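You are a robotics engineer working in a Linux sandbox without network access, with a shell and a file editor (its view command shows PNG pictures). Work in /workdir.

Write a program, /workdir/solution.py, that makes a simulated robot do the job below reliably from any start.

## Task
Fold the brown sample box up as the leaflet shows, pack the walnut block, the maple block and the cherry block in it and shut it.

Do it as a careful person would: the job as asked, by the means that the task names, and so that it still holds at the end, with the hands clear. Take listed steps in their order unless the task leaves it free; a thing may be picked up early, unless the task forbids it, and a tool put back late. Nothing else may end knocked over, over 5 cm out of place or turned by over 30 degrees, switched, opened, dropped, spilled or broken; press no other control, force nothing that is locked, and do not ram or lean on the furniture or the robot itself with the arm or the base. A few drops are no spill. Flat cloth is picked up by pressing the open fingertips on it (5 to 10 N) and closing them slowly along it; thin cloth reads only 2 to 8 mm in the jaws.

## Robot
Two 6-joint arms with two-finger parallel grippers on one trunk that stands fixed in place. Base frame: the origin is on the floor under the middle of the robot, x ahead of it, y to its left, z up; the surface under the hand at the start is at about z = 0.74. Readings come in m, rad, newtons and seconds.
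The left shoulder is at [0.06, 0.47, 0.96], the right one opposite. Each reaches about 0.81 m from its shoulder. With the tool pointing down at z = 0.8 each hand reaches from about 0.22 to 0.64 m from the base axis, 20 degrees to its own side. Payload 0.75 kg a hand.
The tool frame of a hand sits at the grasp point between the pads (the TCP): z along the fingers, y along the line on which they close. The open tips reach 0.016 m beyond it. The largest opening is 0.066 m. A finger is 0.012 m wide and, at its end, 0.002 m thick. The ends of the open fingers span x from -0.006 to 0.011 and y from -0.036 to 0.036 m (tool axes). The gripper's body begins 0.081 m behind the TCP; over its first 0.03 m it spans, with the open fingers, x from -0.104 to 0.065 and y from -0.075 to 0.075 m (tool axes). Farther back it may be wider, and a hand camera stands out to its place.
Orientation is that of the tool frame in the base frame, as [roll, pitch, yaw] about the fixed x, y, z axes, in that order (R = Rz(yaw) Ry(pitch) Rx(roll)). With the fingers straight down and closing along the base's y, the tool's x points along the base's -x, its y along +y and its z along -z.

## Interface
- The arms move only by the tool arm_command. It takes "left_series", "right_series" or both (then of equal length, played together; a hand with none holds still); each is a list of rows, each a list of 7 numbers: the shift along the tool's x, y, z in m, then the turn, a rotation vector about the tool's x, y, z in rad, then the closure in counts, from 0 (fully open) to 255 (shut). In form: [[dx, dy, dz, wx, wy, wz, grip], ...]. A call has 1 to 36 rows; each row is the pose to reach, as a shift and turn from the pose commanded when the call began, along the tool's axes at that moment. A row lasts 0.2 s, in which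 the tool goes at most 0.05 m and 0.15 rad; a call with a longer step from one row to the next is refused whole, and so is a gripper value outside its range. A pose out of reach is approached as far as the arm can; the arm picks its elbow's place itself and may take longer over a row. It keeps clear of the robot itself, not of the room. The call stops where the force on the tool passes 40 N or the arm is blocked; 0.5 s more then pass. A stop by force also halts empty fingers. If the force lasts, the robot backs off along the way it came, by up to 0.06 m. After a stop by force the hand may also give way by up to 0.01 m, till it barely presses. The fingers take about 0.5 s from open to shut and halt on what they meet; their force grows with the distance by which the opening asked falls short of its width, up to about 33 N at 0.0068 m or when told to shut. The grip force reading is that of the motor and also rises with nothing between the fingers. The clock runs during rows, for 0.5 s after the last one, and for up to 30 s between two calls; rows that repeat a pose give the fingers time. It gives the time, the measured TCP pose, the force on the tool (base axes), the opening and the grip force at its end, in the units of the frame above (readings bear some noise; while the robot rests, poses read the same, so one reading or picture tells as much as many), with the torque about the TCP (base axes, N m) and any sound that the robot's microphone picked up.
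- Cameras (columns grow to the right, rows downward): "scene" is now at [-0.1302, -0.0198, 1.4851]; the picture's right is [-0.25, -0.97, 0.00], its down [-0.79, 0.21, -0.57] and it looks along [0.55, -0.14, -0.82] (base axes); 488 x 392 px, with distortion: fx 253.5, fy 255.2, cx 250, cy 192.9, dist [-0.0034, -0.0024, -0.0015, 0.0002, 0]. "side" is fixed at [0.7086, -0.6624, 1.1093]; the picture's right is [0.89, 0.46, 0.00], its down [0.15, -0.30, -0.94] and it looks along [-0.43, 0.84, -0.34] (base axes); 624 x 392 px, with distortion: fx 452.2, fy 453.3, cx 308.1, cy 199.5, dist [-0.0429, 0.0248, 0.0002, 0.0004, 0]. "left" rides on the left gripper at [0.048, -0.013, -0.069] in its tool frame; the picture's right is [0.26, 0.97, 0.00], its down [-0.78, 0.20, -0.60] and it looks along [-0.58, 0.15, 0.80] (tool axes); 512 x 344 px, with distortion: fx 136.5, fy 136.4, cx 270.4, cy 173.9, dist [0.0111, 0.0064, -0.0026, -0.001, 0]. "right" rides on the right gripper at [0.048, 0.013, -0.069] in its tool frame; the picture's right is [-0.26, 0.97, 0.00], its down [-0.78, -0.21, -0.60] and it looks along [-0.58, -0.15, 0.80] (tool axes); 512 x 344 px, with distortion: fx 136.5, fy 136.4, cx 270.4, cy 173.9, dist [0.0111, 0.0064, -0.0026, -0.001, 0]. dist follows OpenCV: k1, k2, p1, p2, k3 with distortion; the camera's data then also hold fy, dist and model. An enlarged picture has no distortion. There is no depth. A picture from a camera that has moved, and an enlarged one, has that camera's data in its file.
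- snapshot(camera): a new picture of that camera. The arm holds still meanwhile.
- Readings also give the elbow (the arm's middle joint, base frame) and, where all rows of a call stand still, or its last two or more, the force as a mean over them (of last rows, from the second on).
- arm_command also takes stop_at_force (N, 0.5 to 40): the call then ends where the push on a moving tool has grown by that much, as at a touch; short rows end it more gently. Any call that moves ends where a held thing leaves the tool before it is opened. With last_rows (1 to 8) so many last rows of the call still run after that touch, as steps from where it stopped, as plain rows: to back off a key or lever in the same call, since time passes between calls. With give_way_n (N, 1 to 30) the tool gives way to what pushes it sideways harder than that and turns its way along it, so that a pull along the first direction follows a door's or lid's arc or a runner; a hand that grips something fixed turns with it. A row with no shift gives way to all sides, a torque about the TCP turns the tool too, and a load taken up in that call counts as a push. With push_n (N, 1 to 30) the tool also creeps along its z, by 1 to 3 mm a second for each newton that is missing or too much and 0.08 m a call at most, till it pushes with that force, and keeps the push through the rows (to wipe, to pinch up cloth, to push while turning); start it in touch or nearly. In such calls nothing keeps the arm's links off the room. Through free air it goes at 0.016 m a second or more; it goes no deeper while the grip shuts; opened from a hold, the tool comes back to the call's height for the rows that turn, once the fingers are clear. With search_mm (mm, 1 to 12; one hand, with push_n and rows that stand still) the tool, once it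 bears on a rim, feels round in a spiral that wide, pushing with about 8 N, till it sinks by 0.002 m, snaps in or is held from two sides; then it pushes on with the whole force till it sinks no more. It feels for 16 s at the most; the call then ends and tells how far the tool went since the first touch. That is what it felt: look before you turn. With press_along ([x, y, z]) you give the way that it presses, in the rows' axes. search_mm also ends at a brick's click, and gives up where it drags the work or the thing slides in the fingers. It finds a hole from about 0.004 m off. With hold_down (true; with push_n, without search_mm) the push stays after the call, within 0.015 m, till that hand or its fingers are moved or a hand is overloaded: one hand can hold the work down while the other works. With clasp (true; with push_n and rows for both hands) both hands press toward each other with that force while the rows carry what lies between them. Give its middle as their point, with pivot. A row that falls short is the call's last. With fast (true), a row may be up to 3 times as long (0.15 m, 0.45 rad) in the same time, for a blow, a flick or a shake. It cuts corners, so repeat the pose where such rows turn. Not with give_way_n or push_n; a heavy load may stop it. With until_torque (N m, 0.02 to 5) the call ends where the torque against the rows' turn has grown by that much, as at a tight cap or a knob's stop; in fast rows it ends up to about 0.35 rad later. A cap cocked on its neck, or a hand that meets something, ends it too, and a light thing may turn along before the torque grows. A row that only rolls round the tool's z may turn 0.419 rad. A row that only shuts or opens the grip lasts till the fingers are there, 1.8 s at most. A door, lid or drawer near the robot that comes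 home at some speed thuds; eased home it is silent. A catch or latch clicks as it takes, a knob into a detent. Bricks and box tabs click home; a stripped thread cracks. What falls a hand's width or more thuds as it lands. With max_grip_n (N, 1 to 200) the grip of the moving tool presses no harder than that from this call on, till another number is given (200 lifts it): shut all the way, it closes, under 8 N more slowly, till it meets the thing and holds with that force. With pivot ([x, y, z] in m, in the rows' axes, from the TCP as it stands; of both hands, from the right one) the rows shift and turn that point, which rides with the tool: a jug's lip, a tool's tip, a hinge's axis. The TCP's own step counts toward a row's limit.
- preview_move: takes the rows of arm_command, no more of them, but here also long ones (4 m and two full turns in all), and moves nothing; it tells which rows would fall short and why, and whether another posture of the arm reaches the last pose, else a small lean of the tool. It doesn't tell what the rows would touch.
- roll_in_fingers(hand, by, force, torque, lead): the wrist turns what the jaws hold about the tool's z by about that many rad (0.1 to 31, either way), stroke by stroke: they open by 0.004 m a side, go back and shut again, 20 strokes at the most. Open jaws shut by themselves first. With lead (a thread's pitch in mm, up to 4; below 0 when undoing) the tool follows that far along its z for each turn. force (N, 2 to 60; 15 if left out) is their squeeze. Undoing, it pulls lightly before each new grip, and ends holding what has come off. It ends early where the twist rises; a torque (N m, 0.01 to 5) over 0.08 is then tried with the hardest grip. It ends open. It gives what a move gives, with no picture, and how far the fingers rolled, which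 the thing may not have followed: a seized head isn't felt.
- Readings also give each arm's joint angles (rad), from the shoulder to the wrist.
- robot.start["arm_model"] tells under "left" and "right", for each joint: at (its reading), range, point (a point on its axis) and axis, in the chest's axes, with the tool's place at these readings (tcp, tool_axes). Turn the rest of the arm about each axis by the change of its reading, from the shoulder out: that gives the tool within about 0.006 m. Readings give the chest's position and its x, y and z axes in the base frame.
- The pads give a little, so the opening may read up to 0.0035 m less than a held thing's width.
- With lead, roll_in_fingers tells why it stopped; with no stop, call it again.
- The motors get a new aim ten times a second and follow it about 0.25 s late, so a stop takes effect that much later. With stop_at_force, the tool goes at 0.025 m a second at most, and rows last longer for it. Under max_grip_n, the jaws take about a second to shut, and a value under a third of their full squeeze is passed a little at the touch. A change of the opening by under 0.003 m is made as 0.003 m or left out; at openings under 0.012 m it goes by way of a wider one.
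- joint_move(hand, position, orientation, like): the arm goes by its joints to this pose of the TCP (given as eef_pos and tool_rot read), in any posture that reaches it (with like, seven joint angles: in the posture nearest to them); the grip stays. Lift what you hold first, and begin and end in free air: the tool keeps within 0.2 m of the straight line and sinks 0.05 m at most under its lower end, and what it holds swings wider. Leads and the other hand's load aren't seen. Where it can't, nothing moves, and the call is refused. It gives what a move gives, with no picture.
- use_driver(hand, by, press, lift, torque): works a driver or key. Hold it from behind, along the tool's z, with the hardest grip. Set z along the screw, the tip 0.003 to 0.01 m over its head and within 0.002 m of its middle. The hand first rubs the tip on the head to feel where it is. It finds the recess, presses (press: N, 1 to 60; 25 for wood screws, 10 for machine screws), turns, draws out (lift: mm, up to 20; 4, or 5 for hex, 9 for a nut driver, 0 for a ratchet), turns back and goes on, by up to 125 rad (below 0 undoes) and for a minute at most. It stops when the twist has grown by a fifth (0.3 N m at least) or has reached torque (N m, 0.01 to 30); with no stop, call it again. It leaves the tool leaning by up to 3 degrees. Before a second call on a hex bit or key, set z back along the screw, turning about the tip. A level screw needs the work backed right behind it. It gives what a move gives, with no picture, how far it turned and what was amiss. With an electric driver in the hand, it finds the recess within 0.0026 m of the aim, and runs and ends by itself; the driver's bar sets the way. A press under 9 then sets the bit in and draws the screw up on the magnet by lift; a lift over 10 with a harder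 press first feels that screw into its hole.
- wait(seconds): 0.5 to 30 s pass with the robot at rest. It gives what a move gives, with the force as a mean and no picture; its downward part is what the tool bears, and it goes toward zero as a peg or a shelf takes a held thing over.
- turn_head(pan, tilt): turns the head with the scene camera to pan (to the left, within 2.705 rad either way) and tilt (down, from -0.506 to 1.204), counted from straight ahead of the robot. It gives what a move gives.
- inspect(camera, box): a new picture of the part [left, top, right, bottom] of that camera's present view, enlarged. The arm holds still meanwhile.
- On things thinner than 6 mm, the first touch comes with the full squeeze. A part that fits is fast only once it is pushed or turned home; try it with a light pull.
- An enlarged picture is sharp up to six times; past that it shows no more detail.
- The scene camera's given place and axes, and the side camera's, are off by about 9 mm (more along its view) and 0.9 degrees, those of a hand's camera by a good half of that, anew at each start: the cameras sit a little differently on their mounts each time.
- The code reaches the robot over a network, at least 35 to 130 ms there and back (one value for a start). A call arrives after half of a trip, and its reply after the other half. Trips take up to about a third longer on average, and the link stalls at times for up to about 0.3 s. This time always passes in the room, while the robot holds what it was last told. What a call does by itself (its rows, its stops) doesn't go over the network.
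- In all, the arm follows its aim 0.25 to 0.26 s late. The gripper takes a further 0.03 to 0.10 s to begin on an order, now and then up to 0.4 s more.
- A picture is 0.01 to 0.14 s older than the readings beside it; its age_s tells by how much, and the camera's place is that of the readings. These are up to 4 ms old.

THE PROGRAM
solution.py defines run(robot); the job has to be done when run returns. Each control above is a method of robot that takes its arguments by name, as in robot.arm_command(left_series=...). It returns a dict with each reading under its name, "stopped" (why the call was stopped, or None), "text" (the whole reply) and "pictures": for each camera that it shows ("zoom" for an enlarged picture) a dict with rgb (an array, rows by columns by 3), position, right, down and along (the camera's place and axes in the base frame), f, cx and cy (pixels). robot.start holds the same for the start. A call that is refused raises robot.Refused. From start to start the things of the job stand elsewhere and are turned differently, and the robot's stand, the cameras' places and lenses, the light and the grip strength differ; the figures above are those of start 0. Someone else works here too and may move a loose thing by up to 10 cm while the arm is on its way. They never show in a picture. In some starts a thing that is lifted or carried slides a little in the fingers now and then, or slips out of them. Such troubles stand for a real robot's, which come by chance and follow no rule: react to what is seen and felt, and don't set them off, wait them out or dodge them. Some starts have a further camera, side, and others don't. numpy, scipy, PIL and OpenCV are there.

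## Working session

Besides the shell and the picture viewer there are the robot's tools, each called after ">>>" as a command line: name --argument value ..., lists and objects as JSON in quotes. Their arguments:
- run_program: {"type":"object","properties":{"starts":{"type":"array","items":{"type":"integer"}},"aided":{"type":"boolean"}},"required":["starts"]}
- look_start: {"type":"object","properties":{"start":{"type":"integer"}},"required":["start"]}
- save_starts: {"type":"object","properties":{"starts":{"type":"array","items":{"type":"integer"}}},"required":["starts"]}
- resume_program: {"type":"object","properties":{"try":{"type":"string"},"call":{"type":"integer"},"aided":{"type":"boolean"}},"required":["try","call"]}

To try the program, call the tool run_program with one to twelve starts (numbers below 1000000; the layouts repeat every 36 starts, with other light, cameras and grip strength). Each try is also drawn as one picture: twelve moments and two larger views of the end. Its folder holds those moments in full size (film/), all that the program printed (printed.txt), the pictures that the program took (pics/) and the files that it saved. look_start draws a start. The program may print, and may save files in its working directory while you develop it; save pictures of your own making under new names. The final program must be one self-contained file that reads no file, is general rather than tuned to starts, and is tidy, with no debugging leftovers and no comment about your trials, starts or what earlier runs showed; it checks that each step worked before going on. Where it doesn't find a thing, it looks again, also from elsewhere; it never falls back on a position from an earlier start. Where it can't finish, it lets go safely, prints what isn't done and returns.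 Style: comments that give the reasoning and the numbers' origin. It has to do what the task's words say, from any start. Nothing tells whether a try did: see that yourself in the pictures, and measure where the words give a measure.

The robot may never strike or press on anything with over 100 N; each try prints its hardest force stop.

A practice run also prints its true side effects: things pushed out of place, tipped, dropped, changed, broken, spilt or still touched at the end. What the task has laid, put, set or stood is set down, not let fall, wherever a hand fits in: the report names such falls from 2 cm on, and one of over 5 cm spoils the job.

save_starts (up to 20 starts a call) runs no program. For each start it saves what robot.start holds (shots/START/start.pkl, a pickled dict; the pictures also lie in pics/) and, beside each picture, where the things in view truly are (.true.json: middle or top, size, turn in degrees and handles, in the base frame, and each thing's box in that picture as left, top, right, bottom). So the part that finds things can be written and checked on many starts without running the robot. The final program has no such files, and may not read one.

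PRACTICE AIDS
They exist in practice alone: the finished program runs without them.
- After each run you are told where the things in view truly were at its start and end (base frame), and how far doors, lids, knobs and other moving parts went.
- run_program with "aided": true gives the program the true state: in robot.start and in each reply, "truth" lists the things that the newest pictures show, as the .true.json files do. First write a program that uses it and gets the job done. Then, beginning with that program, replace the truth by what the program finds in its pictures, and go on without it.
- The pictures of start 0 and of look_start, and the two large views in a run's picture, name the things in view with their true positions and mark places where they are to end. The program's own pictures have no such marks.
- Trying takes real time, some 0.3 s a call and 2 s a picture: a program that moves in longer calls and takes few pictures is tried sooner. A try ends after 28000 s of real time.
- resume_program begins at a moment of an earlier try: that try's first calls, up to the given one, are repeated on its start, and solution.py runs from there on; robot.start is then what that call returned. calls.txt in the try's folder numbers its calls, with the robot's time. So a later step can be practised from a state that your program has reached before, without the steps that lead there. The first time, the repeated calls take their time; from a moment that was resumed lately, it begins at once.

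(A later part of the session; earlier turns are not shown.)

```bash
cd /workdir && cat src/a_core.py src/b_box.py
```

```text
"""Fold the sample box as its leaflet shows, pack the three blocks and shut it.

The flat blank has a known shape, so pictures of it first calibrate both arms and all cameras. The blocks are put
aside and the blank is slid to where both hands reach all of it. Then the leaflet's folds follow: sides, ears, front
wall, inner wall with its tabs, back wall, wings and flap. Last, the blocks are set inside and the lid is tucked in.

Card that lies flat gives a finger no hold, and folded card springs back. So a panel is first pinned to the table while
the rest of the box is raised, which leaves it standing a little; then it is pushed well past its place. After each
action a model of the box is fitted to a new picture, and the action is repeated until its result is seen.

Lengths are in metres, but places on the box, and the folds' geometry, are in mm and degrees.
"Near" and "far" are as seen from the robot; the box's front is on the robot's right, its lid on the left.
"""

import contextlib
import functools
import itertools
import re

import cv2
import numpy as np
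from scipy.optimize import least_squares
from scipy.spatial import ConvexHull, cKDTree
from scipy.spatial.transform import Rotation

MM = 1e-3
TABLE = 0.74  # the table's height, as given
UP = np.array([0, 0, 1.0])


class Setback(Exception):
    """Something unforeseen has happened; the step can be begun again."""


class Trouble(Exception):
    """A step has failed and cannot be put right."""


# ---------------------------------------------------------------- geometry

def unit(v):
    v = np.asarray(v, float)
    return v / (np.linalg.norm(v, axis=-1, keepdims=True) + 1e-12)


def rot(vector):
    return cv2.Rodrigues(np.asarray(vector, float))[0]


def rotvec(R):
    return Rotation.from_matrix(R).as_rotvec()


def rot_y(a):
    c, s = np.cos(a), np.sin(a)
    return np.array([[c, 0, s], [0, 1, 0], [-s, 0, c]])


def rot_z(a):
    c, s = np.cos(a), np.sin(a)
    return np.array([[c, -s, 0], [s, c, 0], [0, 0, 1]])


def pose(p=(0, 0, 0), R=np.eye(3)):
    T = np.eye(4)
    T[:3, :3], T[:3, 3] = R, p
    return T


def inverse(T):
    return pose(-T[:3, :3].T @ T[:3, 3], T[:3, :3].T)


def twist(x):
    return pose(x[:3], rot(x[3:]))


def untwist(T):
    return np.r_[T[:3, 3], rotvec(T[:3, :3])]


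def apply(T, points):
    return np.asarray(points) @ T[:3, :3].T + T[:3, 3]


def moved(T, shift):
    return pose(T[:3, 3] + shift, T[:3, :3])


def blend(A, B, s):
    return pose(A[:3, 3] * (1 - s) + B[:3, 3] * s, A[:3, :3] @ rot(s * rotvec(A[:3, :3].T @ B[:3, :3])))


def apart(A, B):
    """Distance and angle between two poses."""
    return np.linalg.norm(A[:3, 3] - B[:3, 3]), np.linalg.norm(rotvec(A[:3, :3].T @ B[:3, :3]))


def wrap(a, period=2 * np.pi):
    return (a + period / 2) % period - period / 2


def heading(degrees):
    return np.array([np.cos(np.radians(degrees)), np.sin(np.radians(degrees)), 0])


def lean(toward, by, jaws):
    """Tool axes of a hand that points down, is turned by `jaws` from its start
    orientation and then leans its body `by` toward a heading (all in degrees)."""
    return rot(np.radians(by) * heading(toward + 90)) @ rot_z(np.radians(jaws)) @ rot_y(np.pi)


# ---------------------------------------------------------------- the arms

# Link lengths and joint ranges are those of robot.start["arm_model"].
UPPER_ARM, FOREARM, WRIST_TO_TCP = np.array([0.0596, 0, 0.3]), 0.3, 0.1998
JOINT_LOW = np.array([-3.054, -1.815, 0.035, -3.054, -1.833, -3.054])
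JOINT_HIGH = np.array([3.054, 1.222, 3.107, 3.054, 2.199, 3.054])
# All plans place the middle of the fingertips, which lies here in the tool frame.
TIP = pose([0.0025, 0, 0.016])
# Shut jaws read 0 mm, and 2 mm on a single card.
OPEN, EMPTY = 0.066, 0.0008
# N m per rad of the joints' servos, from their sag under the arm's weight.
STIFFNESS = np.array([210, 280, 350, 80, 100, 30])


def cuboid(*spans):
    """Corners of a box that is given by its three spans in mm."""
    return np.array(list(itertools.product(*spans))) * MM


# The deck that carries the arms juts out over the table (measured in the head's and the hands' pictures).
DECK = cuboid((-300, 175), (-700, 700), (780, 835))


def finger_hull(side, width):
    """Corners of a finger in the tip frame, from its profile in the hand camera's pictures."""
    profile = ((0, 6, 0, 2), (16, 11.5, 0, 8), (56, 25, 4, 23), (73, 30, 6, 25), (97, 17, 6, 25))
    return np.array([[x * half * MM, side * (width / 2 + y * MM), -back * MM]
                     for back, half, inner, outer in profile for x in (-1, 1) for y in (inner, outer)])


def hand_hulls(width):
    """Convex parts of a hand in the tip frame: fingers, palm, the two cameras and the wrist."""
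    return [finger_hull(1, width), finger_hull(-1, width), cuboid((-20, 20), (-80, 80), (-125, -97)),
            cuboid((0, 66), (-30, 30), (-125, -72)), cuboid((-106, 0), (-24, 24), (-170, -115)),
            cuboid((-40, 40), (-40, 40), (-215, -125))]


class Arm:
    """One arm: its kinematics, its calibration and a model of its soft joints."""

    def __init__(self, name):
        self.name = name
        self.sign = -1 if name == "left" else 1
        self.shoulder = np.array([0.06, -0.47 * self.sign, 0.96])
        self.offsets, self.shift, self.mount = np.zeros(6), np.zeros(3), np.eye(4)
        self.q = self.aim = self.goal = None
        self.width = self.opening = OPEN
        # A joint comes to rest short of its aim by sag + friction * (way it moved).
        # Both grow with the load: columns are 1 and the weight's torque.
        self.sag = np.array([[0, 0], [6, 2.8], [6, 0], [0, 6], [0, 10], [0, 0]]) * 1e-3
        self.friction = np.array([[2.5, 0], [12.5, 1], [9, 0], [5, 0], [5, 0], [3, 0]]) * 1e-3
        self.rests, self.unsure = [], False

    def chain(self, q):
        """TCP pose, Jacobian and (shoulder, elbow, wrist) of the ideal arm."""
        s = self.sign
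        R0 = rot_z(s * q[0])
        R1 = R0 @ rot_y(q[1])
        R2 = R1 @ rot_y(q[2])
        R4 = R2 @ rot_z(s * q[3]) @ rot_y(q[4])
        R5 = R4 @ rot_z(s * q[5])
        elbow = self.shoulder + R1 @ UPPER_ARM
        wrist = elbow + R2[:, 2] * FOREARM
        tcp = wrist + R5[:, 2] * WRIST_TO_TCP
        axes = np.array([s * R0[:, 2], R1[:, 1], R2[:, 1], s * R2[:, 2], R4[:, 1], s * R5[:, 2]])
        points = np.array([self.shoulder, self.shoulder, elbow, wrist, wrist, wrist])
        return pose(tcp, R5), np.vstack([np.cross(axes, tcp - points).T, axes.T]), points[1:4]

    def tip(self, q=None):
        """Where the fingertips truly are at these joint readings."""
        return moved(self.chain((self.q if q is None else q) + self.offsets)[0], self.shift) @ TIP

    def hulls(self):
        """Convex shapes that enclose the arm where it is."""
        shoulder, elbow, wrist = self.chain(self.q + self.offsets)[2]
        link = cuboid(*[(-45, 45)] * 3)
        return [apply(self.tip(), hull) for hull in hand_hulls(self.width)] + [
            np.vstack([link + elbow, link + end]) for end in (shoulder, wrist)]

    def joints_for(self, tip, near=None):
        """The joint readings that put the fingertips there, or None if there are none."""
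        T = moved(tip, -self.shift) @ inverse(TIP)
        wrist = T[:3, 3] - WRIST_TO_TCP * T[:3, 2] - self.shoulder
        out, upper = np.hypot(*wrist[:2]), np.linalg.norm(UPPER_ARM)
        cosine = (wrist @ wrist - upper ** 2 - FOREARM ** 2) / (2 * upper * FOREARM)
        if abs(cosine) > 1:
            return None
        swing, bend, crank = np.arctan2(wrist[1], wrist[0]), np.arccos(cosine), np.arctan2(*UPPER_ARM[::2])
        rise = np.arctan2(out, wrist[2]) - np.arctan2(FOREARM * np.sin(bend), upper + FOREARM * cosine)
        M = (rot_z(swing) @ rot_y(rise + bend)).T @ T[:3, :3]
        s = self.sign
        options = [np.array([s * swing, rise - crank, bend + crank, s * np.arctan2(f * M[1, 2], f * M[0, 2]),
                             f * np.arccos(np.clip(M[2, 2], -1, 1)), s * np.arctan2(f * M[2, 1], -f * M[2, 0])])
                   - self.offsets for f in (1, -1)]
        q = options[0] if near is None else min(options, key=lambda o: np.abs(o - near).sum())
        return q if (q > JOINT_LOW + 0.03).all() and (q < JOINT_HIGH - 0.03).all() else None

    def load(self, q):
        """Rows of (1, torque of the arm's weight) for each joint; the masses are estimates."""
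        T, J, (shoulder, elbow, wrist) = self.chain(q)
        masses = np.array([0.8, 0.73, 0.11, 0.6])
        centres = np.array([shoulder + 0.7 * (elbow - shoulder), elbow + 0.63 * (wrist - elbow),
                            wrist + 0.04 * T[:3, 2], wrist + 0.11 * T[:3, 2] - 0.015 * T[:3, 0]])
        torque = np.zeros(6)
        for j, (point, first) in enumerate([(shoulder, 0), (elbow, 1), (wrist, 2), (wrist, 2), (wrist, 3)], 1):
            torque[j] = J[3:, j] @ np.cross(masses[first:] @ (centres[first:] - point), [0, 0, -9.81])
        return np.column_stack([np.ones(6), torque])

    def play(self, q):
        """Sag and half the width of the friction's dead band at this posture."""
        load = self.load(q)
        return (self.sag * load).sum(1), (self.friction * np.abs(load)).sum(1)

    def learn(self, way):
        """Take in where the joints came to rest after a free move, and refit sag and friction."""
        self.rests.append((self.q - self.aim, way, self.load(self.q)))
        errors, ways, loads = (np.array(x) for x in zip(*self.rests[-40:]))
        for j in range(6):
            rows = np.abs(ways[:, j]) > 0.99
            load, w = loads[rows, j], ways[rows, j]
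            left = errors[rows, j] - load @ self.sag[j] + w * (np.abs(load) @ self.friction[j])
            A = np.column_stack([np.ones(len(w)), -w])
            change = np.linalg.solve(A.T @ A + 1.5 * np.eye(2), A.T @ left)
            self.sag[j, 0] += change[0]
            self.friction[j, 0] = max(self.friction[j, 0] + change[1], 1e-3)

    def read(self, reply):
        q = np.delete(reply[self.name + "_joint angles"], 2)
        T, J, _ = self.chain(q)
        # The position is read ten times as finely as the angles, so it refines them.
        self.q = q + np.linalg.pinv(J[:3]) @ (reply[self.name + "_eef_pos"] - T[:3, 3])
        self.width = reply[self.name + "_gripper_width"]
        self.force = np.array(reply[self.name + "_ft_force"])

    def aims(self, postures, pushes):
        """The aims that take the joints through these postures, pushing with these forces."""
        way, last, aims = self.way, self.planned, []
        for q, push in zip(postures, pushes):
            # A joint counts as having turned round after 3 mrad; less would only chatter.
            way = np.clip(way + (q - last) / 0.0015, -1, 1)
            sag, friction = self.play(q)
            torque = self.chain(q)[1][:3].T @ push
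            aims.append(np.clip(q - sag + friction * way + torque / STIFFNESS, JOINT_LOW + 0.004, JOINT_HIGH - 0.004))
            last = q
        return aims, way


def rest(arm):
    """A hand's place aside: high over the table and outside the head's view of the work."""
    return pose([0.32, -0.40 * arm.sign, 1.0], lean(0, 0, 0))


class Point:
    """A waypoint: fingertip pose, jaw opening, push in N, and the step per 0.2 s row on the way to it."""

    def __init__(self, tip, opening=None, push=(0, 0, 0), step=0.02, dwell=0, by_joints=False):
        self.tip, self.opening, self.push = tip, opening, np.array(push, float)
        self.step, self.dwell, self.by_joints = step, dwell, by_joints


class Body:
    """The robot's two arms, moved along waypoints in true coordinates."""

    def __init__(self, robot):
        self.robot = robot
        self.left, self.right = self.arms = Arm("left"), Arm("right")
        self.heard = ""
        self.read(robot.start)
        for arm in self.arms:
            self.take_up(arm)

    def read(self, reply):
        self.reply = reply
        for arm in self.arms:
            arm.read(reply)

    @staticmethod
    def rows(arm, points):
        """Posture, opening and push for each row of a path that begins where the arm is."""
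        q, opening, push, rows = arm.planned, arm.opening, arm.push, []
        for point in points:
            start, q_start = arm.tip(q), q
            distance, angle = apart(start, point.tip)
            # Turning about the tips swings the wrist, 0.2 m up, so it counts as a way too.
            count = max(distance / point.step, angle / min(0.11, point.step / 0.1), 1)
            if point.by_joints:
                q_end = arm.joints_for(point.tip)
                if q_end is None:
                    raise Setback(f"the {arm.name} hand cannot reach {point.tip[:3, 3].round(3)}")
                count = max(count, np.abs(q_end - q).max() / 0.13)
            count = int(np.ceil(count))
            new_opening = opening if point.opening is None else point.opening
            for s in np.arange(1, count + 1) / count:
                if point.by_joints:
                    new = q_start + s * (q_end - q_start)
                else:
                    new = arm.joints_for(blend(start, point.tip, s), q)
                if new is None or np.abs(new - q).max() > 1:
                    raise Setback(f"the {arm.name} hand cannot go straight to {point.tip[:3, 3].round(3)}")
                q = new
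                rows.append((q, opening + s * (new_opening - opening), push + s * (point.push - push)))
            opening, push = new_opening, point.push
            rows += rows[-1:] * point.dwell
        return rows

    def move(self, paths, learn=False, **options):
        """Play the paths ({arm: waypoints}) together; raises Setback if they are stopped."""
        plans = {}
        for arm, rows in {arm: self.rows(arm, points) for arm, points in paths.items()}.items():
            postures, openings, pushes = zip(*rows)
            aims, arm.way = arm.aims(postures, pushes)
            plans[arm], arm.push, arm.planned = list(zip(aims, openings)), pushes[-1], postures[-1]
        self.play(plans, options)
        for arm in plans if learn else ():
            # Sag and friction leave a few mm; a greater miss means that the robot's aim is not what is thought here.
            if apart(arm.tip(), arm.tip(arm.planned))[0] > 0.012:
                arm.unsure = True
            if not arm.unsure:
                arm.learn(arm.way)

    @staticmethod
    def split(arm, plan):
        """Crossing the dead band may make a row longer than the allowed 0.05 m and 0.15 rad; such rows are split."""
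        rows, last = [], arm.aim
        for aim, opening in plan:
            distance, angle = apart(arm.chain(last)[0], arm.chain(aim)[0])
            parts = int(max(distance / 0.047, angle / 0.14)) + 1
            rows += [(last + (aim - last) * (k + 1) / parts, opening) for k in range(parts)]
            last = aim
        return rows

    def play(self, plans, options):
        """Send rows of (joint aims, opening), 36 to a call."""
        plans = {arm: self.split(arm, plan) for arm, plan in plans.items()}
        length = max(map(len, plans.values()))
        plans = {arm: (plan + plan[-1:] * length)[:length] for arm, plan in plans.items()}
        for first in range(0, length, 36):
            gripping = [arm.name for arm in self.arms if arm.opening == 0 and arm.width > EMPTY]
            series = {}
            for arm, plan in plans.items():
                back = inverse(arm.chain(arm.aim)[0])
                series[arm.name + "_series"] = [
                    untwist(back @ arm.chain(aim)[0]).tolist() + [int(round(255 * (1 - opening / OPEN)))]
                    for aim, opening in plan[first:first + 36]]
                arm.aim, arm.opening = plan[:first + 36][-1]
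            self.read(self.robot.arm_command(**series, **options))
            self.heard += self.reply["text"]
            stopped = self.reply["stopped"] or ("out of reach" in self.reply["text"] and "out of reach")
            if not stopped:
                continue
            # The robot takes card that touches both fingers for held, and stops when it comes free.
            loss = re.search(r"row (\d+) \((\w+) hand\): the held thing left", stopped)
            if loss and loss[2] not in gripping:
                row = min(first + int(loss[1]), length - 1)
                remaining = {arm: plans[arm][row:] if arm in plans else [(arm.aim, arm.opening)] for arm in self.arms}
                for arm in self.arms:
                    arm.aim, arm.unsure = arm.q.copy(), True
                return self.play(remaining, options)
            for arm in self.arms:
                self.take_up(arm)
                arm.unsure = True
            raise Setback(stopped)

    def take_up(self, arm):
        """After a stop the robot aims both hands at the poses it measured."""
        arm.aim, arm.planned, arm.push, arm.way = arm.q.copy(), arm.q.copy(), np.zeros(3), np.zeros(6)

    def fix_aim(self, arm, tip):
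        """Go by joint_move, the one absolute command, after which the arm's aim is known exactly."""
        q = arm.joints_for(tip)
        T = arm.chain(q)[0]
        self.read(self.robot.joint_move(hand=arm.name, position=T[:3, 3].tolist(), like=np.insert(q, 2, 0).tolist(),
                                        orientation=Rotation.from_matrix(T[:3, :3]).as_euler("xyz").tolist()))
        self.take_up(arm)
        arm.aim, arm.unsure = q, False


# ---------------------------------------------------------------- the box

CARD = 3 * MM


def mirrored(half):
    return half + [(-x, y) for x, y in half[::-1]]


def cut():
    """The flat blank as measured in enlarged pictures: for each panel its parent, a point of its
    crease, the heading from there across the panel, and its corners. In mm from the middle
    of the floor, with y toward the lid. Creases lie at half the card's thickness."""
    panels = {
        "floor": (None, (0, 0), 0, mirrored([(81.5, -81.5), (81.5, 81.5)])),
        "front wall": ("floor", (0, -81.5), -90, mirrored([(82.5, -126.5), (82.5, -81.5)])),
        "wall top": ("front wall", (0, -126.5), -90, mirrored([(78.6, -133.3), (78.6, -126.5)])),
        "inner wall": ("wall top", (0, -133.3), -90, mirrored([(76, -176.1), (78.3, -133.3)])),
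        "back wall": ("floor", (0, 81.5), 90, mirrored([(82.5, 81.5), (82.5, 126.5)])),
        "lid": ("back wall", (0, 126.5), 90, mirrored([(77.8, 126.5), (77.8, 279.2)])),
        "flap": ("lid", (0, 279.2), 90, mirrored([(72.7, 279.2), (61.2, 316)]))}
    far = {
        "side": ("floor", (81.5, 0), 0, [(81.5, -78.6), (126.6, -78.6), (126.6, 78.6), (81.5, 78.6)]),
        "front ear": ("side", (104.5, -78.3), -90,
                      [(84.2, -136.7), (114.8, -136.7), (124.7, -116.9), (124.7, -78.3), (84.2, -78.3)]),
        "back ear": ("side", (104.5, 78.3), 90,
                     [(84.2, 78.3), (124.7, 78.3), (124.7, 110.3), (114.8, 130.6), (84.2, 130.6)]),
        "wing": ("lid", (77, 215), 0, [(77, 133.3), (84.2, 134.4), (92.3, 139.8), (102.2, 151.5),
                                       (114.4, 172.4), (114.4, 258.4), (77, 272.4)])}
    for name, (parent, (x, y), out, corners) in far.items():
        panels["far " + name] = ("far " + parent if parent in far else parent, (x, y), out, corners)
        panels["near " + name] = ("near " + parent if parent in far else parent, (-x, y), 180 - out,
                                  [(-a, b) for a, b in corners[::-1]])
    return panels


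PANELS = cut()
FLAT = {name: pose(np.r_[point, 0] * MM, rot_z(np.radians(out))) for name, (_, point, out, _) in PANELS.items()}
CORNERS = {name: apply(inverse(FLAT[name]), np.c_[panel[3], np.zeros(len(panel[3]))] * MM)
           for name, panel in PANELS.items()}
LID = ("lid", "flap", "far wing", "near wing")
DEPTH = {name: corners[:, 0].max() / MM for name, corners in CORNERS.items()}
CREASES = list(PANELS)[1:]
HINGES = {name: inverse(FLAT[PANELS[name][0]]) @ FLAT[name] for name in CREASES}
MIDDLE = {name: np.r_[corners.mean(0), 1] for name, corners in CORNERS.items()}
SLABS = {name: np.array([corners - CARD / 2 * UP, corners + CARD / 2 * UP]) for name, corners in CORNERS.items()}


def grid(low, high, step=0.01):
    """Points that cover a rectangle in the xy plane."""
    x, y = np.meshgrid(*(np.linspace(a, b, int((b - a) / step) + 2) for a, b in zip(low[:2], high[:2])))
    return np.column_stack([x.ravel(), y.ravel(), 0 * x.ravel()])


GRIDS = {name: grid(corners.min(0), corners.max(0)) for name, corners in CORNERS.items()}


def cut_edges(name):
    """A panel's edges that are no creases, each as the number of its second corner and its outward normal."""
    creases = [np.eye(4)] + [HINGES[child] for child in CREASES if PANELS[child][0] == name]
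    corners = CORNERS[name]
    return [(k, np.cross(unit(corners[k] - corners[k - 1]), UP)[:2]) for k in range(len(corners))
            if all(np.abs(apply(inverse(crease), corners[[k - 1, k]])[:, 0]).max() > MM for crease in creases)]


CUT_EDGES = {name: cut_edges(name) for name in PANELS}


def on_table(x, y, yaw, height=CARD / 2):
    return pose([x, y, TABLE + height], rot_z(yaw))


def yaw_of(T):
    return np.arctan2(T[1, 0], T[0, 0])


class Box:
    """Where the box's floor lies and how far each crease is folded, in degrees.
    The box is so light that it tips up when another panel, its `base`, is pinned to the table."""

    def __init__(self, place, angles=(), base="floor"):
        self.place, self.base = place, base
        self.angles = {**dict.fromkeys(CREASES, 0.0), **dict(angles)}

    def of(self, numbers):
        """The box on the same base with this x, y, yaw and these angles."""
        return Box(on_table(*numbers[:3]), zip(CREASES, numbers[3:]), self.base)

    def numbers(self):
        return np.r_[self.place[:2, 3], yaw_of(self.place), [self.angles[name] for name in CREASES]]

    def frames(self):
        """Each panel's frame: on its crease, with x across the panel and z toward the box's inside."""
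        frames = {"floor": np.eye(4)}
        for name in CREASES:
            frames[name] = frames[PANELS[name][0]] @ HINGES[name] @ pose(R=rot_y(-np.radians(self.angles[name])))
        floor = self.place @ FLAT[self.base] @ inverse(frames[self.base])
        return {name: floor @ frame for name, frame in frames.items()}

    def panel(self, name):
        return self.frames()[name]

    def crease(self, name):
        """The frame that a panel would have if it were not folded."""
        return self.panel(PANELS[name][0]) @ HINGES[name]

    def corners(self, name):
        return apply(self.panel(name), CORNERS[name])

    def surface(self):
        """Points that cover all panels."""
        return np.vstack([apply(frame, GRIDS[name]) for name, frame in self.frames().items()])

    def at(self, x, y, height=3):
        """The point at x, y mm in the floor's frame and so many mm over the table."""
        return apply(self.place, np.array([x, y, height]) * MM - [0, 0, CARD / 2])

    def lid_ajar(self):
        """Degrees by which the lid is short of lying level over the box."""
        return 180 - self.angles["back wall"] - self.angles["lid"]

    def away_from(self, other):
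        """How far the ends of the blank lie from the other's."""
        return max(np.linalg.norm(self.at(0, y) - other.at(0, y)) for y in (-130, 270))


def cos_sin(degrees):
    return np.cos(np.radians(degrees)), np.sin(np.radians(degrees))


def turn(crease, degrees):
    """The motion that folds by so many degrees about a crease."""
    return crease @ pose(R=rot_y(-np.radians(degrees))) @ inverse(crease)


def set_after(peak):
    """The angle at which a crease stays after it was bent to `peak` degrees (measured on this card)."""
    return 0.58 * peak - 7


def across(crease, u, z, width, tilt=0, aside=0, flip=1):
    """Fingertip pose with the jaws closing across a crease. The low corner of the outer finger's
    end lies at (u, z) mm from the crease. The hand leans outward by `tilt` degrees and toward
    the crease's y by `aside`; `flip` says whether the tool's y points outward."""
    c, s = cos_sin(tilt)
    out, down = np.array([c, 0, -s]), np.array([-s, 0, -c])
    R = rot(-np.radians(aside) * out) @ np.column_stack([np.cross(flip * out, down), flip * out, down])
    corner = width / 2 * out + 6 * np.clip(aside / 5, -1, 1) * np.sign(R[1, 0]) * R[:, 0]
    return crease @ pose((np.array([u, 0, z]) - corner) * MM, R)


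def outline(place, half):
    """The x and y of points that cover a rectangle about a frame's origin."""
    return apply(place, grid(-np.array(half), half))[:, :2]


def footprint(place):
    """The x and y of points that cover the flat blank."""
    return Box(place).surface()[:, :2]


def gap(a, b):
    return cKDTree(a).query(b)[0].min() if len(a) else np.inf


BLOCKS = ("walnut", "maple", "cherry")
# The blocks' size, as measured in enlarged pictures.
LYING, ON_EDGE = np.array([100, 36, 18]) * MM, np.array([100, 18, 36]) * MM
CUBE = np.array(list(itertools.product((-0.5, 0.5), repeat=3)))


class Block:
    """A block's middle and turn, and its length, width and height as it lies."""

    def __init__(self, place, size=LYING):
        self.place, self.size = place, size

    def at(self, numbers):
        """The same block, at the same height, with this x, y and yaw."""
        return Block(on_table(*numbers, self.place[2, 3] - TABLE), self.size)

    def on_edge(self):
        return Block(moved(self.place, UP * (ON_EDGE[2] - self.size[2]) / 2), ON_EDGE)

    def covers(self, other):
        """Whether their footprints share more than an error of measurement explains."""
        local = apply(inverse(self.place), np.insert(other.footprint(), 2, 0, 1))
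        return (np.abs(local[:, :2]) < self.size[:2] / 2 - 0.005).all(1).any()

    def corners(self):
        return apply(self.place, CUBE * self.size)

    def footprint(self):
        return outline(self.place, self.size / 2)
```

```bash
cd /workdir && cat src/c_vision.py
```

```text
# ---------------------------------------------------------------- pictures

# One half of the blank's rim and one tab's slot, in mm as in cut(); None leaves out slits too thin to show.
OUTLINE = [(0, -176.1), (27.5, -176.1), (29.5, -179), (60.5, -179), (62.5, -176.1), (76, -176.1), (78.6, -127.1),
           (82.5, -127.1), None,
           (84.2, -127.1), (84.2, -136.7), (114.8, -136.7), (124.7, -116.9), (124.7, -78.6), (126.6, -78.6),
           (126.6, 78.6), (124.7, 78.6), (124.7, 110.3), (114.8, 130.6), (84.2, 130.6), None,
           (77.8, 133.3), (84.2, 134.4), (92.3, 139.8), (102.2, 151.5), (114.4, 172.4), (114.4, 258.4),
           (77.8, 272.4), (77.8, 279.6), (72.7, 280), (61.2, 316), (0, 316), None,
           (26.9, -77), (26.9, -72.4), (63.3, -72.4), (63.3, -77), (26.9, -77)]


def outline_samples():
    """Points every 4 mm along the rim, and their outward normals."""
    points, normals = [], []
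    for a, b in zip(OUTLINE[:-1], OUTLINE[1:]):
        if a is None or b is None or np.hypot(*np.subtract(b, a)) < 6:
            continue
        length, t = np.hypot(*np.subtract(b, a)), unit(np.subtract(b, a))
        count = max(1, int((length - 3) / 4))
        for s, side in itertools.product((np.arange(count) + 0.5) / count, (1, -1)):
            p = a + t * (1.5 + s * (length - 3))
            points.append([side * p[0] * MM, p[1] * MM, CARD / 2])
            normals.append([side * t[1], -t[0], 0])
    return np.array(points), np.array(normals)


RIM, RIM_OUT = outline_samples()


def sample(image, uv):
    maps = np.asarray(uv, np.float32).reshape(len(uv), -1, 2)
    values = cv2.remap(image, maps[..., 0], maps[..., 1], cv2.INTER_LINEAR, borderMode=cv2.BORDER_REPLICATE)
    return values.reshape(uv.shape[:-1] + image.shape[2:])


class View:
    """A picture and the camera that took it."""

    def __init__(self, picture, card=None):
        self.rgb, self.card = picture["rgb"].astype(np.float32), card
        self.height, self.width = self.rgb.shape[:2]
        self.f = np.array([picture["f"], picture.get("fy", picture["f"])])
        self.centre = np.array([picture["cx"], picture["cy"]])
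        self.dist = picture.get("dist")
        u, _, v = np.linalg.svd(np.column_stack([picture["right"], picture["down"], picture["along"]]))
        self.told = self.pose = pose(picture["position"], u @ v)
        self.free = np.ones(self.rgb.shape[:2], np.float32)
        self.warm = cv2.GaussianBlur(self.rgb[..., 0] - self.rgb[..., 2], (0, 0), 0.7)

    def lens(self, points):
        """Pixels of points given in the camera's frame."""
        xy = points[..., :2] / np.maximum(points[..., 2:], 1e-3)
        if self.dist is not None:
            k1, k2, p1, p2, k3 = self.dist
            x, y = np.moveaxis(np.clip(xy, -4, 4), -1, 0)
            r2 = x * x + y * y
            k = 1 + r2 * (k1 + r2 * (k2 + r2 * k3))
            xy = np.stack([x * k + 2 * p1 * x * y + p2 * (r2 + 2 * x * x),
                           y * k + p1 * (r2 + 2 * y * y) + 2 * p2 * x * y], -1)
        return self.centre + self.f * xy

    def pixels(self, points):
        return self.lens(apply(inverse(self.pose), points))

    def meet(self, uv, plane):
        """Where the rays through these pixels meet a frame's xy plane, leaving out the lens's slight distortion."""
        eye = inverse(plane) @ self.pose
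        rays = np.insert((uv - self.centre) / self.f, 2, 1, -1) @ eye[:3, :3].T
        return apply(plane, eye[:3, 3] - rays * eye[2, 3] / rays[..., 2:])

    def inside(self, uv, margin=3):
        return ((uv > margin) & (uv < [self.width - 1 - margin, self.height - 1 - margin])).all(-1)

    def hide(self, corners, margin):
        """Mark the pixels behind a convex thing as of no use."""
        local = apply(inverse(self.pose), corners)
        i, j = np.triu_indices(len(local), 1)
        dense = np.concatenate([local[i] + s * (local[j] - local[i]) for s in np.linspace(0, 1, 7)])
        dense = dense[dense[:, 2] > 0.004]
        if len(dense) > 2:
            hull = cv2.convexHull(np.clip(self.lens(dense), -3000, 3000).astype(np.int32))
            cv2.fillConvexPoly(self.free, hull, 0)
            cv2.polylines(self.free, [hull], True, 0, 2 * margin + 1)


def fit_blank(view, X, reaches=(16, 10, 6, 4, 3, 2, 2)):
    """Refine the flat blank's pose X in a camera's frame from the steps from card to table.
    Returns the pose, its information matrix, and the number and share of the rim's points that fit."""
    along = np.cross(RIM_OUT, [0, 0, 1.0])
    for reach in reaches:
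        uv = view.lens(apply(X, RIM))
        t = unit(view.lens(apply(X, RIM + 1e-4 * along)) - uv)
        n = np.column_stack([t[:, 1], -t[:, 0]])
        n *= np.sign(((view.lens(apply(X, RIM + 1e-4 * RIM_OUT)) - uv) * n).sum(1))[:, None]
        steps = np.arange(-reach - 1, reach + 1.01, 0.5)
        line = uv[:, None] + n[:, None] * steps[:, None]
        warm = sample(view.warm, line)
        drop = (warm[:, :-2] - warm[:, 2:]) * (sample(view.free, line)[:, 1:-1] > 0.99)
        i, k = np.arange(len(uv)), np.clip(drop.argmax(1), 1, drop.shape[1] - 2)
        a, b, c = drop[i, k - 1], drop[i, k], drop[i, k + 1]
        edge = uv + n * (steps[k + 1] + 0.25 * np.clip((a - c) / np.minimum(a - 2 * b + c, -1e-6), -2, 2))[:, None]
        seen = (apply(X, RIM)[:, 2] > 0.02) & view.inside(uv) & (sample(view.free, uv[:, None])[:, 0] > 0.99)
        used = seen & (b > 3)
        if used.sum() < 20:
            return X, np.zeros((6, 6)), 0, 0
        for _ in range(4):
            local = apply(X, RIM)
            miss = ((edge - view.lens(local)) * n).sum(1)
            slope = np.column_stack([((view.lens(local + d) - view.lens(local)) * n).sum(1) / 1e-5
                                     for d in 1e-5 * np.eye(3)])
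            J = np.hstack([slope, np.cross(local, slope)])
            weight = used / (1 + (miss / max(0.4, reach / 4)) ** 2)
            information = J.T @ (J * weight[:, None])
            damping = np.diag([1e4] * 3 + [1e2] * 3) * (reach / 4) ** 2 * (10 if reach > 5 else 1)
            X = twist(np.linalg.solve(information + damping, J.T @ (weight * miss))) @ X
    good = (used & (np.abs(miss) < 1)).sum()
    return X, information, good, good / seen.sum()


def search_blank(view, X):
    """As fit_blank, from a guess that may be some degrees off: first try turns of the camera."""
    best = []
    for a, b in itertools.product(np.radians(np.arange(-10, 10.1, 1.25)), repeat=2):
        Y = pose(R=rot([a, b, 0])) @ X
        local = apply(Y, RIM)
        uv = view.lens(local)
        n = unit(view.lens(apply(Y, RIM + 1e-4 * RIM_OUT)) - uv)
        pair = np.stack([uv - 4 * n, uv + 4 * n], 1)
        seen = (local[:, 2] > 0.02) & view.inside(uv) & (sample(view.free, pair).min(1) > 0.99)
        best.append((np.clip(-np.diff(sample(view.warm, pair))[:, 0], -20, 20) @ seen, a, b))
    fits = [fit_blank(view, pose(R=rot([a, b, 0])) @ X) for _, a, b in sorted(best)[-3:] + [(0, 0, 0)]]
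    return max(fits, key=lambda fit: fit[2] * fit[3])


def table_map(view, xs, ys):
    """The picture redrawn on the table's plane: colours and points, with x down the rows."""
    x, y = np.meshgrid(xs, ys, indexing="ij")
    points = np.stack([x, y, np.full_like(x, TABLE)], -1)
    return sample(view.rgb, view.pixels(points)), points


def overhead(view, middle, half, step):
    """What a camera in the same place would see if it looked straight down: a pixel is `step` wide on the table."""
    xs, ys = (m + np.arange(-h, h, step) for m, h in zip(middle, half))
    rgb, points = table_map(view, xs, ys)
    eye, uv = view.pose[:3, 3], view.pixels(points)
    top = View({"rgb": rgb, "f": (eye[2] - TABLE) / step, "cx": (eye[1] - ys[0]) / step, "cy": (eye[0] - xs[0]) / step,
                "position": eye, "right": [0, 1, 0], "down": [1, 0, 0], "along": [0, 0, -1]}, view.card)
    top.free, top.step = np.float32(view.inside(uv) & (sample(view.free, uv) > 0.99)), step
    return top


def find_table_edge(view):
    """The y at which the table ends on the right: the first step in colour that runs all along x."""
    ys = np.arange(-0.28, -0.55, -0.005)
    colours = np.log(table_map(view, np.arange(0.28, 0.56, 0.005), ys)[0] + 5)
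    # The bare top's grain makes steps of up to 0.06, its edge one of over 0.25.
    steps = np.median(np.abs(colours[:, 3:] - colours[:, :-3]).max(-1), 0)
    return ys[np.argmax(np.r_[steps > 0.12, True]) + 2]


def find_leaflet(view):
    """Points round the leaflet, the largest white thing. It faces the robot and leans back by 30 degrees."""
    colours, points = table_map(view, np.arange(0.5, 0.8, 0.003), np.arange(-0.6, 0.7, 0.003))
    white = colours.min(-1)
    _, labels, stats, _ = cv2.connectedComponentsWithStats(np.uint8(white > 0.72 * np.percentile(white, 95)))
    sheet = points[labels == 1 + stats[1:, cv2.CC_STAT_AREA].argmax()]
    foot = pose([sheet[:, 0].min(), 0, TABLE], rot_y(np.radians(-60)))
    # Only its lowest third has the table behind it, and not the pale wall.
    low = view.meet(view.pixels(sheet[ConvexHull(sheet[:, :2]).vertices]), foot)
    return np.vstack([low, low + 0.21 * foot[:3, 0]])


def whitener(information, turn):
    """The matrix that scales a pose's error to unit spread. No pose is trusted to under 0.4 mm and this turn."""
    floor = np.diag([0.0004 ** 2] * 3 + [turn ** 2] * 3)
    return np.linalg.cholesky(np.linalg.inv(0.4 * np.linalg.inv(information + np.eye(6)) + floor)).T


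def calibrate(arms, shots, blank):
    """Fit joint offsets, base shift and camera mount of both arms, and the blank's place,
    to shots of (arm, joints, camera in the tip frame as told, blank in the camera, information)."""
    # The spreads follow the robot's stated errors: some mm, and 2 to 6 degrees at the hand.
    per_arm = np.r_[0.012, 0.012, 0.015, [0.04] * 3, [0.006] * 3, [0.005] * 3, [0.008] * 3]
    spread = np.r_[per_arm, per_arm, 0.03, 0.03, 0.1]
    roots = [whitener(shot[4], 0.0015) for shot in shots]

    def take(x):
        x = x * spread
        for arm, part in zip(arms, (x[:15], x[15:30])):
            arm.offsets, arm.shift, arm.mount = part[:6], part[6:9], twist(part[9:])
        return on_table(*(blank + x[30:]))

    def misses(x):
        B = take(x)
        return np.concatenate([x] + [root @ untwist(X @ inverse(B) @ arm.tip(q) @ camera @ arm.mount)
                                     for root, (arm, q, camera, X, _) in zip(roots, shots)])

    fit = least_squares(misses, np.zeros(33), method="lm")
    return take(fit.x), np.sqrt((fit.fun[33:].reshape(-1, 6) ** 2).mean(1))


def head_error(view, blank):
    """The motion that takes the head's camera from its given place to where it sees the blank as the hands do."""
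    X, information, count, _ = search_blank(view, inverse(view.told) @ blank)
    root = whitener(information, 0.0004)
    # The camera's stated errors are about 9 mm, more along its view, and 0.9 degrees.
    spread = np.array([0.007, 0.007, 0.012, 0.012, 0.012, 0.012])
    fit = least_squares(lambda x: np.r_[x, root @ untwist(X @ inverse(blank) @ view.told @ twist(x * spread))],
                        np.zeros(6), method="lm")
    return view.told @ twist(fit.x * spread) @ inverse(view.told) if count > 40 else None


# Hand poses that look at the blank from many postures: x, y, z, lean's heading, lean, jaws' turn.
CALIBRATION = [(0.32, 0.22, 0.88, 90, 10, 60), (0.38, 0.10, 0.85, 170, 30, 0), (0.36, 0.0, 0.85, 115, 30, 30),
               (0.33, 0.10, 0.86, 120, 15, -40), (0.30, 0.18, 0.86, -30, 15, -70), (0.40, 0.12, 0.85, 60, 30, -70),
               (0.34, 0.02, 0.84, 120, 25, -130), (0.33, 0.16, 0.86, 70, 45, -90)]


def blur(image, sigma):
    return cv2.GaussianBlur(image, (0, 0), sigma)


def ramp(image, low, high):
    return np.clip((image - low) / (high - low), 0, 1).astype(np.float32)


def paint(view, shapes):
    """Paint convex shapes, given as (corners, channel values), over each other. Drawn twice as fine, for soft edges."""
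    image = np.zeros((2 * view.height, 2 * view.width, 2), np.uint8)
    uv = np.int32(np.round(32 * view.pixels(np.vstack([corners for corners, _ in shapes])) + 8))
    for part, (_, values) in zip(np.split(uv, np.cumsum([len(corners) for corners, _ in shapes])), shapes):
        cv2.fillConvexPoly(image, cv2.convexHull(part), values, shift=4)
    return cv2.resize(image, (view.width, view.height), interpolation=cv2.INTER_AREA).astype(np.float32) / 255


class Match:
    """Fits a model to a picture. `shapes(x)` paints it; `seen` and `weight` have the painting's two channels."""

    def __init__(self, view, shapes, seen, weight):
        self.view, self.shapes, self.seen, self.weight = view, shapes, blur(seen, 1.2), weight

    def miss(self, x):
        return (self.weight * (blur(paint(self.view, self.shapes(x)), 1.2) - self.seen)).ravel()

    def cost(self, x):
        miss = self.miss(x)
        return miss @ miss

    def shows(self, x, share):
        """Whether a fifth of the model is in view, and this share of that looks as it should."""
        painted = paint(self.view, self.shapes(x))[..., 0]
        visible = painted * self.weight[..., 0]
        return visible.sum() > 0.2 * painted.sum() and (visible * self.seen[..., 0]).sum() > share * visible.sum()

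    def scan(self, x, k, values):
        """Try these values for one of the parameters."""
        return min((np.r_[x[:k], value, x[k + 1:]] for value in np.r_[x[k], values]), key=self.cost)

    def refine(self, start, steps, spreads):
        """Gauss-Newton with slopes by differences; the spreads hold back what the picture does not show."""
        free = spreads > 0
        moves, hold, x = np.diag(steps)[free], 10 * (steps[free] / spreads[free]) ** 2, np.zeros(free.sum())
        for _ in range(4):
            J = np.array([self.miss(start + x @ moves + d / 2) - self.miss(start + x @ moves - d / 2) for d in moves])
            rows, first = np.flatnonzero(np.abs(J).max(0) > 0.01), x
            J = J[:, rows]
            for _ in range(4):
                slope = J @ self.miss(start + x @ moves)[rows] + hold * x
                x = x - np.linalg.solve(J @ J.T + np.diag(hold + 0.3), slope)
            if np.abs(x - first).max() < 0.7:
                break
        return start + x @ moves

    def search(self, x, turns, reach):
        """Try all places within reach, at these turns; x begins with the model's x, y and yaw."""
        small, best = functools.partial(cv2.resize, dsize=None, fx=1 / 3, fy=1 / 3, interpolation=cv2.INTER_AREA), []
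        step = 3 * self.view.step
        border = int(reach / step)
        gain = np.pad(small((self.weight ** 2 * (2 * self.seen - 1))[..., 0]), border)
        for yaw in x[2] + turns:
            y = np.r_[x[:2], yaw, x[3:]]
            gains = cv2.matchTemplate(gain, small(paint(self.view, self.shapes(y))[..., 0]), cv2.TM_CCORR)
            y[:2] += step * (np.array(np.unravel_index(gains.argmax(), gains.shape)) - border)
            best.append((gains.max(), len(best), y))
        return max(best)[2]


def warmth(view):
    """Log of red over blue, less that of the table. Card has 0.5, white 0.12."""
    rgb = blur(view.rgb, 0.6) + 2
    ratio = np.log(rgb[..., 0] / rgb[..., 2])
    # Till the card's tone is known the hands are aside, and the table fills most of the picture.
    return ratio - (np.percentile(ratio[view.free > 0], 25) if view.card is None else view.card[:2].sum() - 0.5)


def match_box(view, box, edges):
    """The box shows by its outline against the table and, card on card, by the dashes of its corrugated edges."""
    warm, bright = warmth(view), np.log(view.rgb.mean(-1) + 2)
    dashes = ramp(blur(np.abs(bright - blur(bright, 1.5)), 1.0), 0.03, 0.09)
    inner = cv2.erode(np.float32(blur(warm, 2) > 0.3), np.ones((5, 5))) * edges
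    eye = view.pose[:3, 3]

    def shapes(x):
        frames, result = box.of(x).frames(), []
        # Seen from above, the higher panels cover the lower ones.
        for name in sorted(PANELS, key=lambda name: frames[name][2] @ MIDDLE[name]):
            slab = apply(frames[name], SLABS[name])
            result.append((slab.reshape(-1, 3), (255, 0)))
            toward = (eye - frames[name][:3, 3]) @ frames[name][:3, :2]
            result += [(slab[:, [k - 1, k]].reshape(-1, 3), (255, 255))
                       for k, out in CUT_EDGES[name] if out @ toward > 0]
        return result

    return Match(view, shapes, np.dstack([ramp(warm, 0.1, 0.42), dashes]), np.dstack([view.free, view.free * inner]))


def fit_folds(match, x, loose):
    """Refine the box's numbers. Loose panels may stand at any angle, others hardly move, and unbent ones lie flat."""
    steps = np.r_[0.002, 0.002, 0.012, [1.0 if name in ("back wall", "lid") else 4.0 for name in CREASES]]
    spreads = np.r_[0.02, 0.02, 0.1, [30.0 if name in loose else 1.5 * (angle != 0)
                                      for name, angle in zip(CREASES, x[3:])]]
    for name in loose[:0:-1] + loose:
        x = match.scan(x, 3 + CREASES.index(name), np.arange(-70 if name.endswith(" ear") else 0, 125, 5.0))
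    return match.refine(x, steps, spreads)


def fit_box(match, box, loose=(), turns=np.arange(-36, 37, 3), reach=0.12):
    """The box within `reach` and these turns (degrees) of where it was, or None if it is not there."""
    # Panels that hang on each other are hard to find one by one, so they are also tried all folded and all sprung back.
    bent = loose[:1] + tuple(name for name in loose if not name.endswith(" ear"))
    starts = [box] + [Box(box.place, box.angles | dict.fromkeys(bent, angle))
                      for angle in (90, set_after(90))[:len(loose)]]
    elsewhere = [box.of(match.search(start.numbers(), np.radians(turns), reach)) for start in starts]
    starts += [start for start in elsewhere if start.away_from(box) > 0.01]
    x = min((fit_folds(match, start.numbers(), loose) for start in starts), key=match.cost)
    return box.of(x) if match.shows(x, 0.85) else None


# Mean tones in the head's and the hands' pictures, less those of the card, and the spread of the first.
TONES = {"walnut": (0.1, -0.06, -0.7, 0.04), "maple": (-0.055, -0.065, 0.25, 0.035),
         "cherry": (0.48, -0.075, -0.4, 0.09), "label": (-0.13, -0.21, 0.35, 0.035),
         "table": (-0.2, -0.32, -0.12, 0.035), "card": (0, 0, -0.1, 0.035), "shade": (0.01, -0.01, -0.75, 0.035)}


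def tones(view):
    """Logs of red over green, of green over blue, and of the brightness."""
    logs = np.log(blur(view.rgb, 0.8) + 3)
    return np.dstack([-np.diff(logs), logs.mean(-1)])


def card_tone(view, blank):
    points = view.pixels(apply(blank, RIM - 0.01 * RIM_OUT))[:, None]
    return np.median(sample(tones(view), points)[view.inside(points) & (sample(view.free, points) > 0.99)], 0)


def wood(view, name):
    """How likely each pixel is to show this block."""
    tone = tones(view) - view.card
    odds = np.dstack([np.exp(-0.5 * (((tone - mean) / (spread, 0.04, 0.3)) ** 2).sum(-1))
                      for *mean, spread in TONES.values()])
    odds = np.float32(odds / (odds.sum(-1, keepdims=True) + 1e-3)) * view.free[..., None]
    # Where two colours meet, they mix into thin lines of a third. A label belongs to the wood around it.
    disc, k = cv2.getStructuringElement(cv2.MORPH_ELLIPSE, (7, 7)), BLOCKS.index(name)
    near = blur(cv2.morphologyEx(odds[..., :3], cv2.MORPH_OPEN, disc), 12)
    likely = odds[..., k] + odds[..., 3] * near[..., k] / (near.sum(-1) + 0.005)
    return cv2.morphologyEx(cv2.morphologyEx(likely, cv2.MORPH_CLOSE, disc), cv2.MORPH_OPEN, disc)


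def match_block(view, likely, place, sides):
    """`place(x)` gives the block for the parameters x; `sides` is the chance that no neighbour hides its sides."""
    def shapes(x):
        corners = place(x).corners()
        return [(corners, (255 * sides, 0)), (corners[1::2], (255, 0))]

    return Match(view, shapes, np.dstack([likely, 0 * likely]), np.dstack([view.free, 0 * likely]))


def spot_block(view, name):
    """A first guess from a view of the whole table: the x and y that show most of the block's colour."""
    likely = blur(wood(view, name), 0.02 / view.step)
    row, column = np.unravel_index(likely.argmax(), likely.shape)
    return view.meet(np.array([column, row]), pose([0, 0, TABLE + LYING[2]]))[:2]


def fit_block(view, name, guesses):
    """A block within 6 cm of the guesses, which differ in the face it lies on; None if there is none."""
    middle = view.meet(view.pixels(guesses[0].place[:3, 3]), pose([0, 0, TABLE]))
    view = overhead(view, middle, (0.12, 0.12), 0.001)
    likely, fits = wood(view, name), []
    for guess in guesses:
        match = match_block(view, likely, guess.at, 0.55)
        x = match.search(np.r_[guess.place[:2, 3], 0], np.radians(np.arange(-90, 90, 7.5)), 0.06)
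        x = match.refine(x, np.array([0.002, 0.002, 0.04]), np.array([0.05, 0.05, 1]))
        if match.shows(x, 0.6):
            # The first guess is by far the likeliest.
            fits.append((match.cost(x) * (1 if guess is guesses[0] else 1.3), len(fits), guess.at(x)))
    return min(fits)[2] if fits else None


def fit_held(view, name, block):
    """A block in the fingers, which may have slid and tilted between them, or None if it does not show."""
    def place(x):
        return Block(block.place @ pose([x[0], 0, x[1]], rot_y(x[2])), block.size)

    match = match_block(view, wood(view, name), place, 1)
    slid = match.scan(np.zeros(3), 0, np.arange(-0.045, 0.046, 0.003))
    starts = [slid, match.scan(slid, 2, np.arange(-0.6, 0.61, 0.06))]
    x = min((match.refine(x, np.array([0.002, 0.002, 0.04]), np.array([0.02, 0.005, 0.1])) for x in starts),
             key=match.cost)
    return place(x) if match.shows(x, 0.6) else None
```

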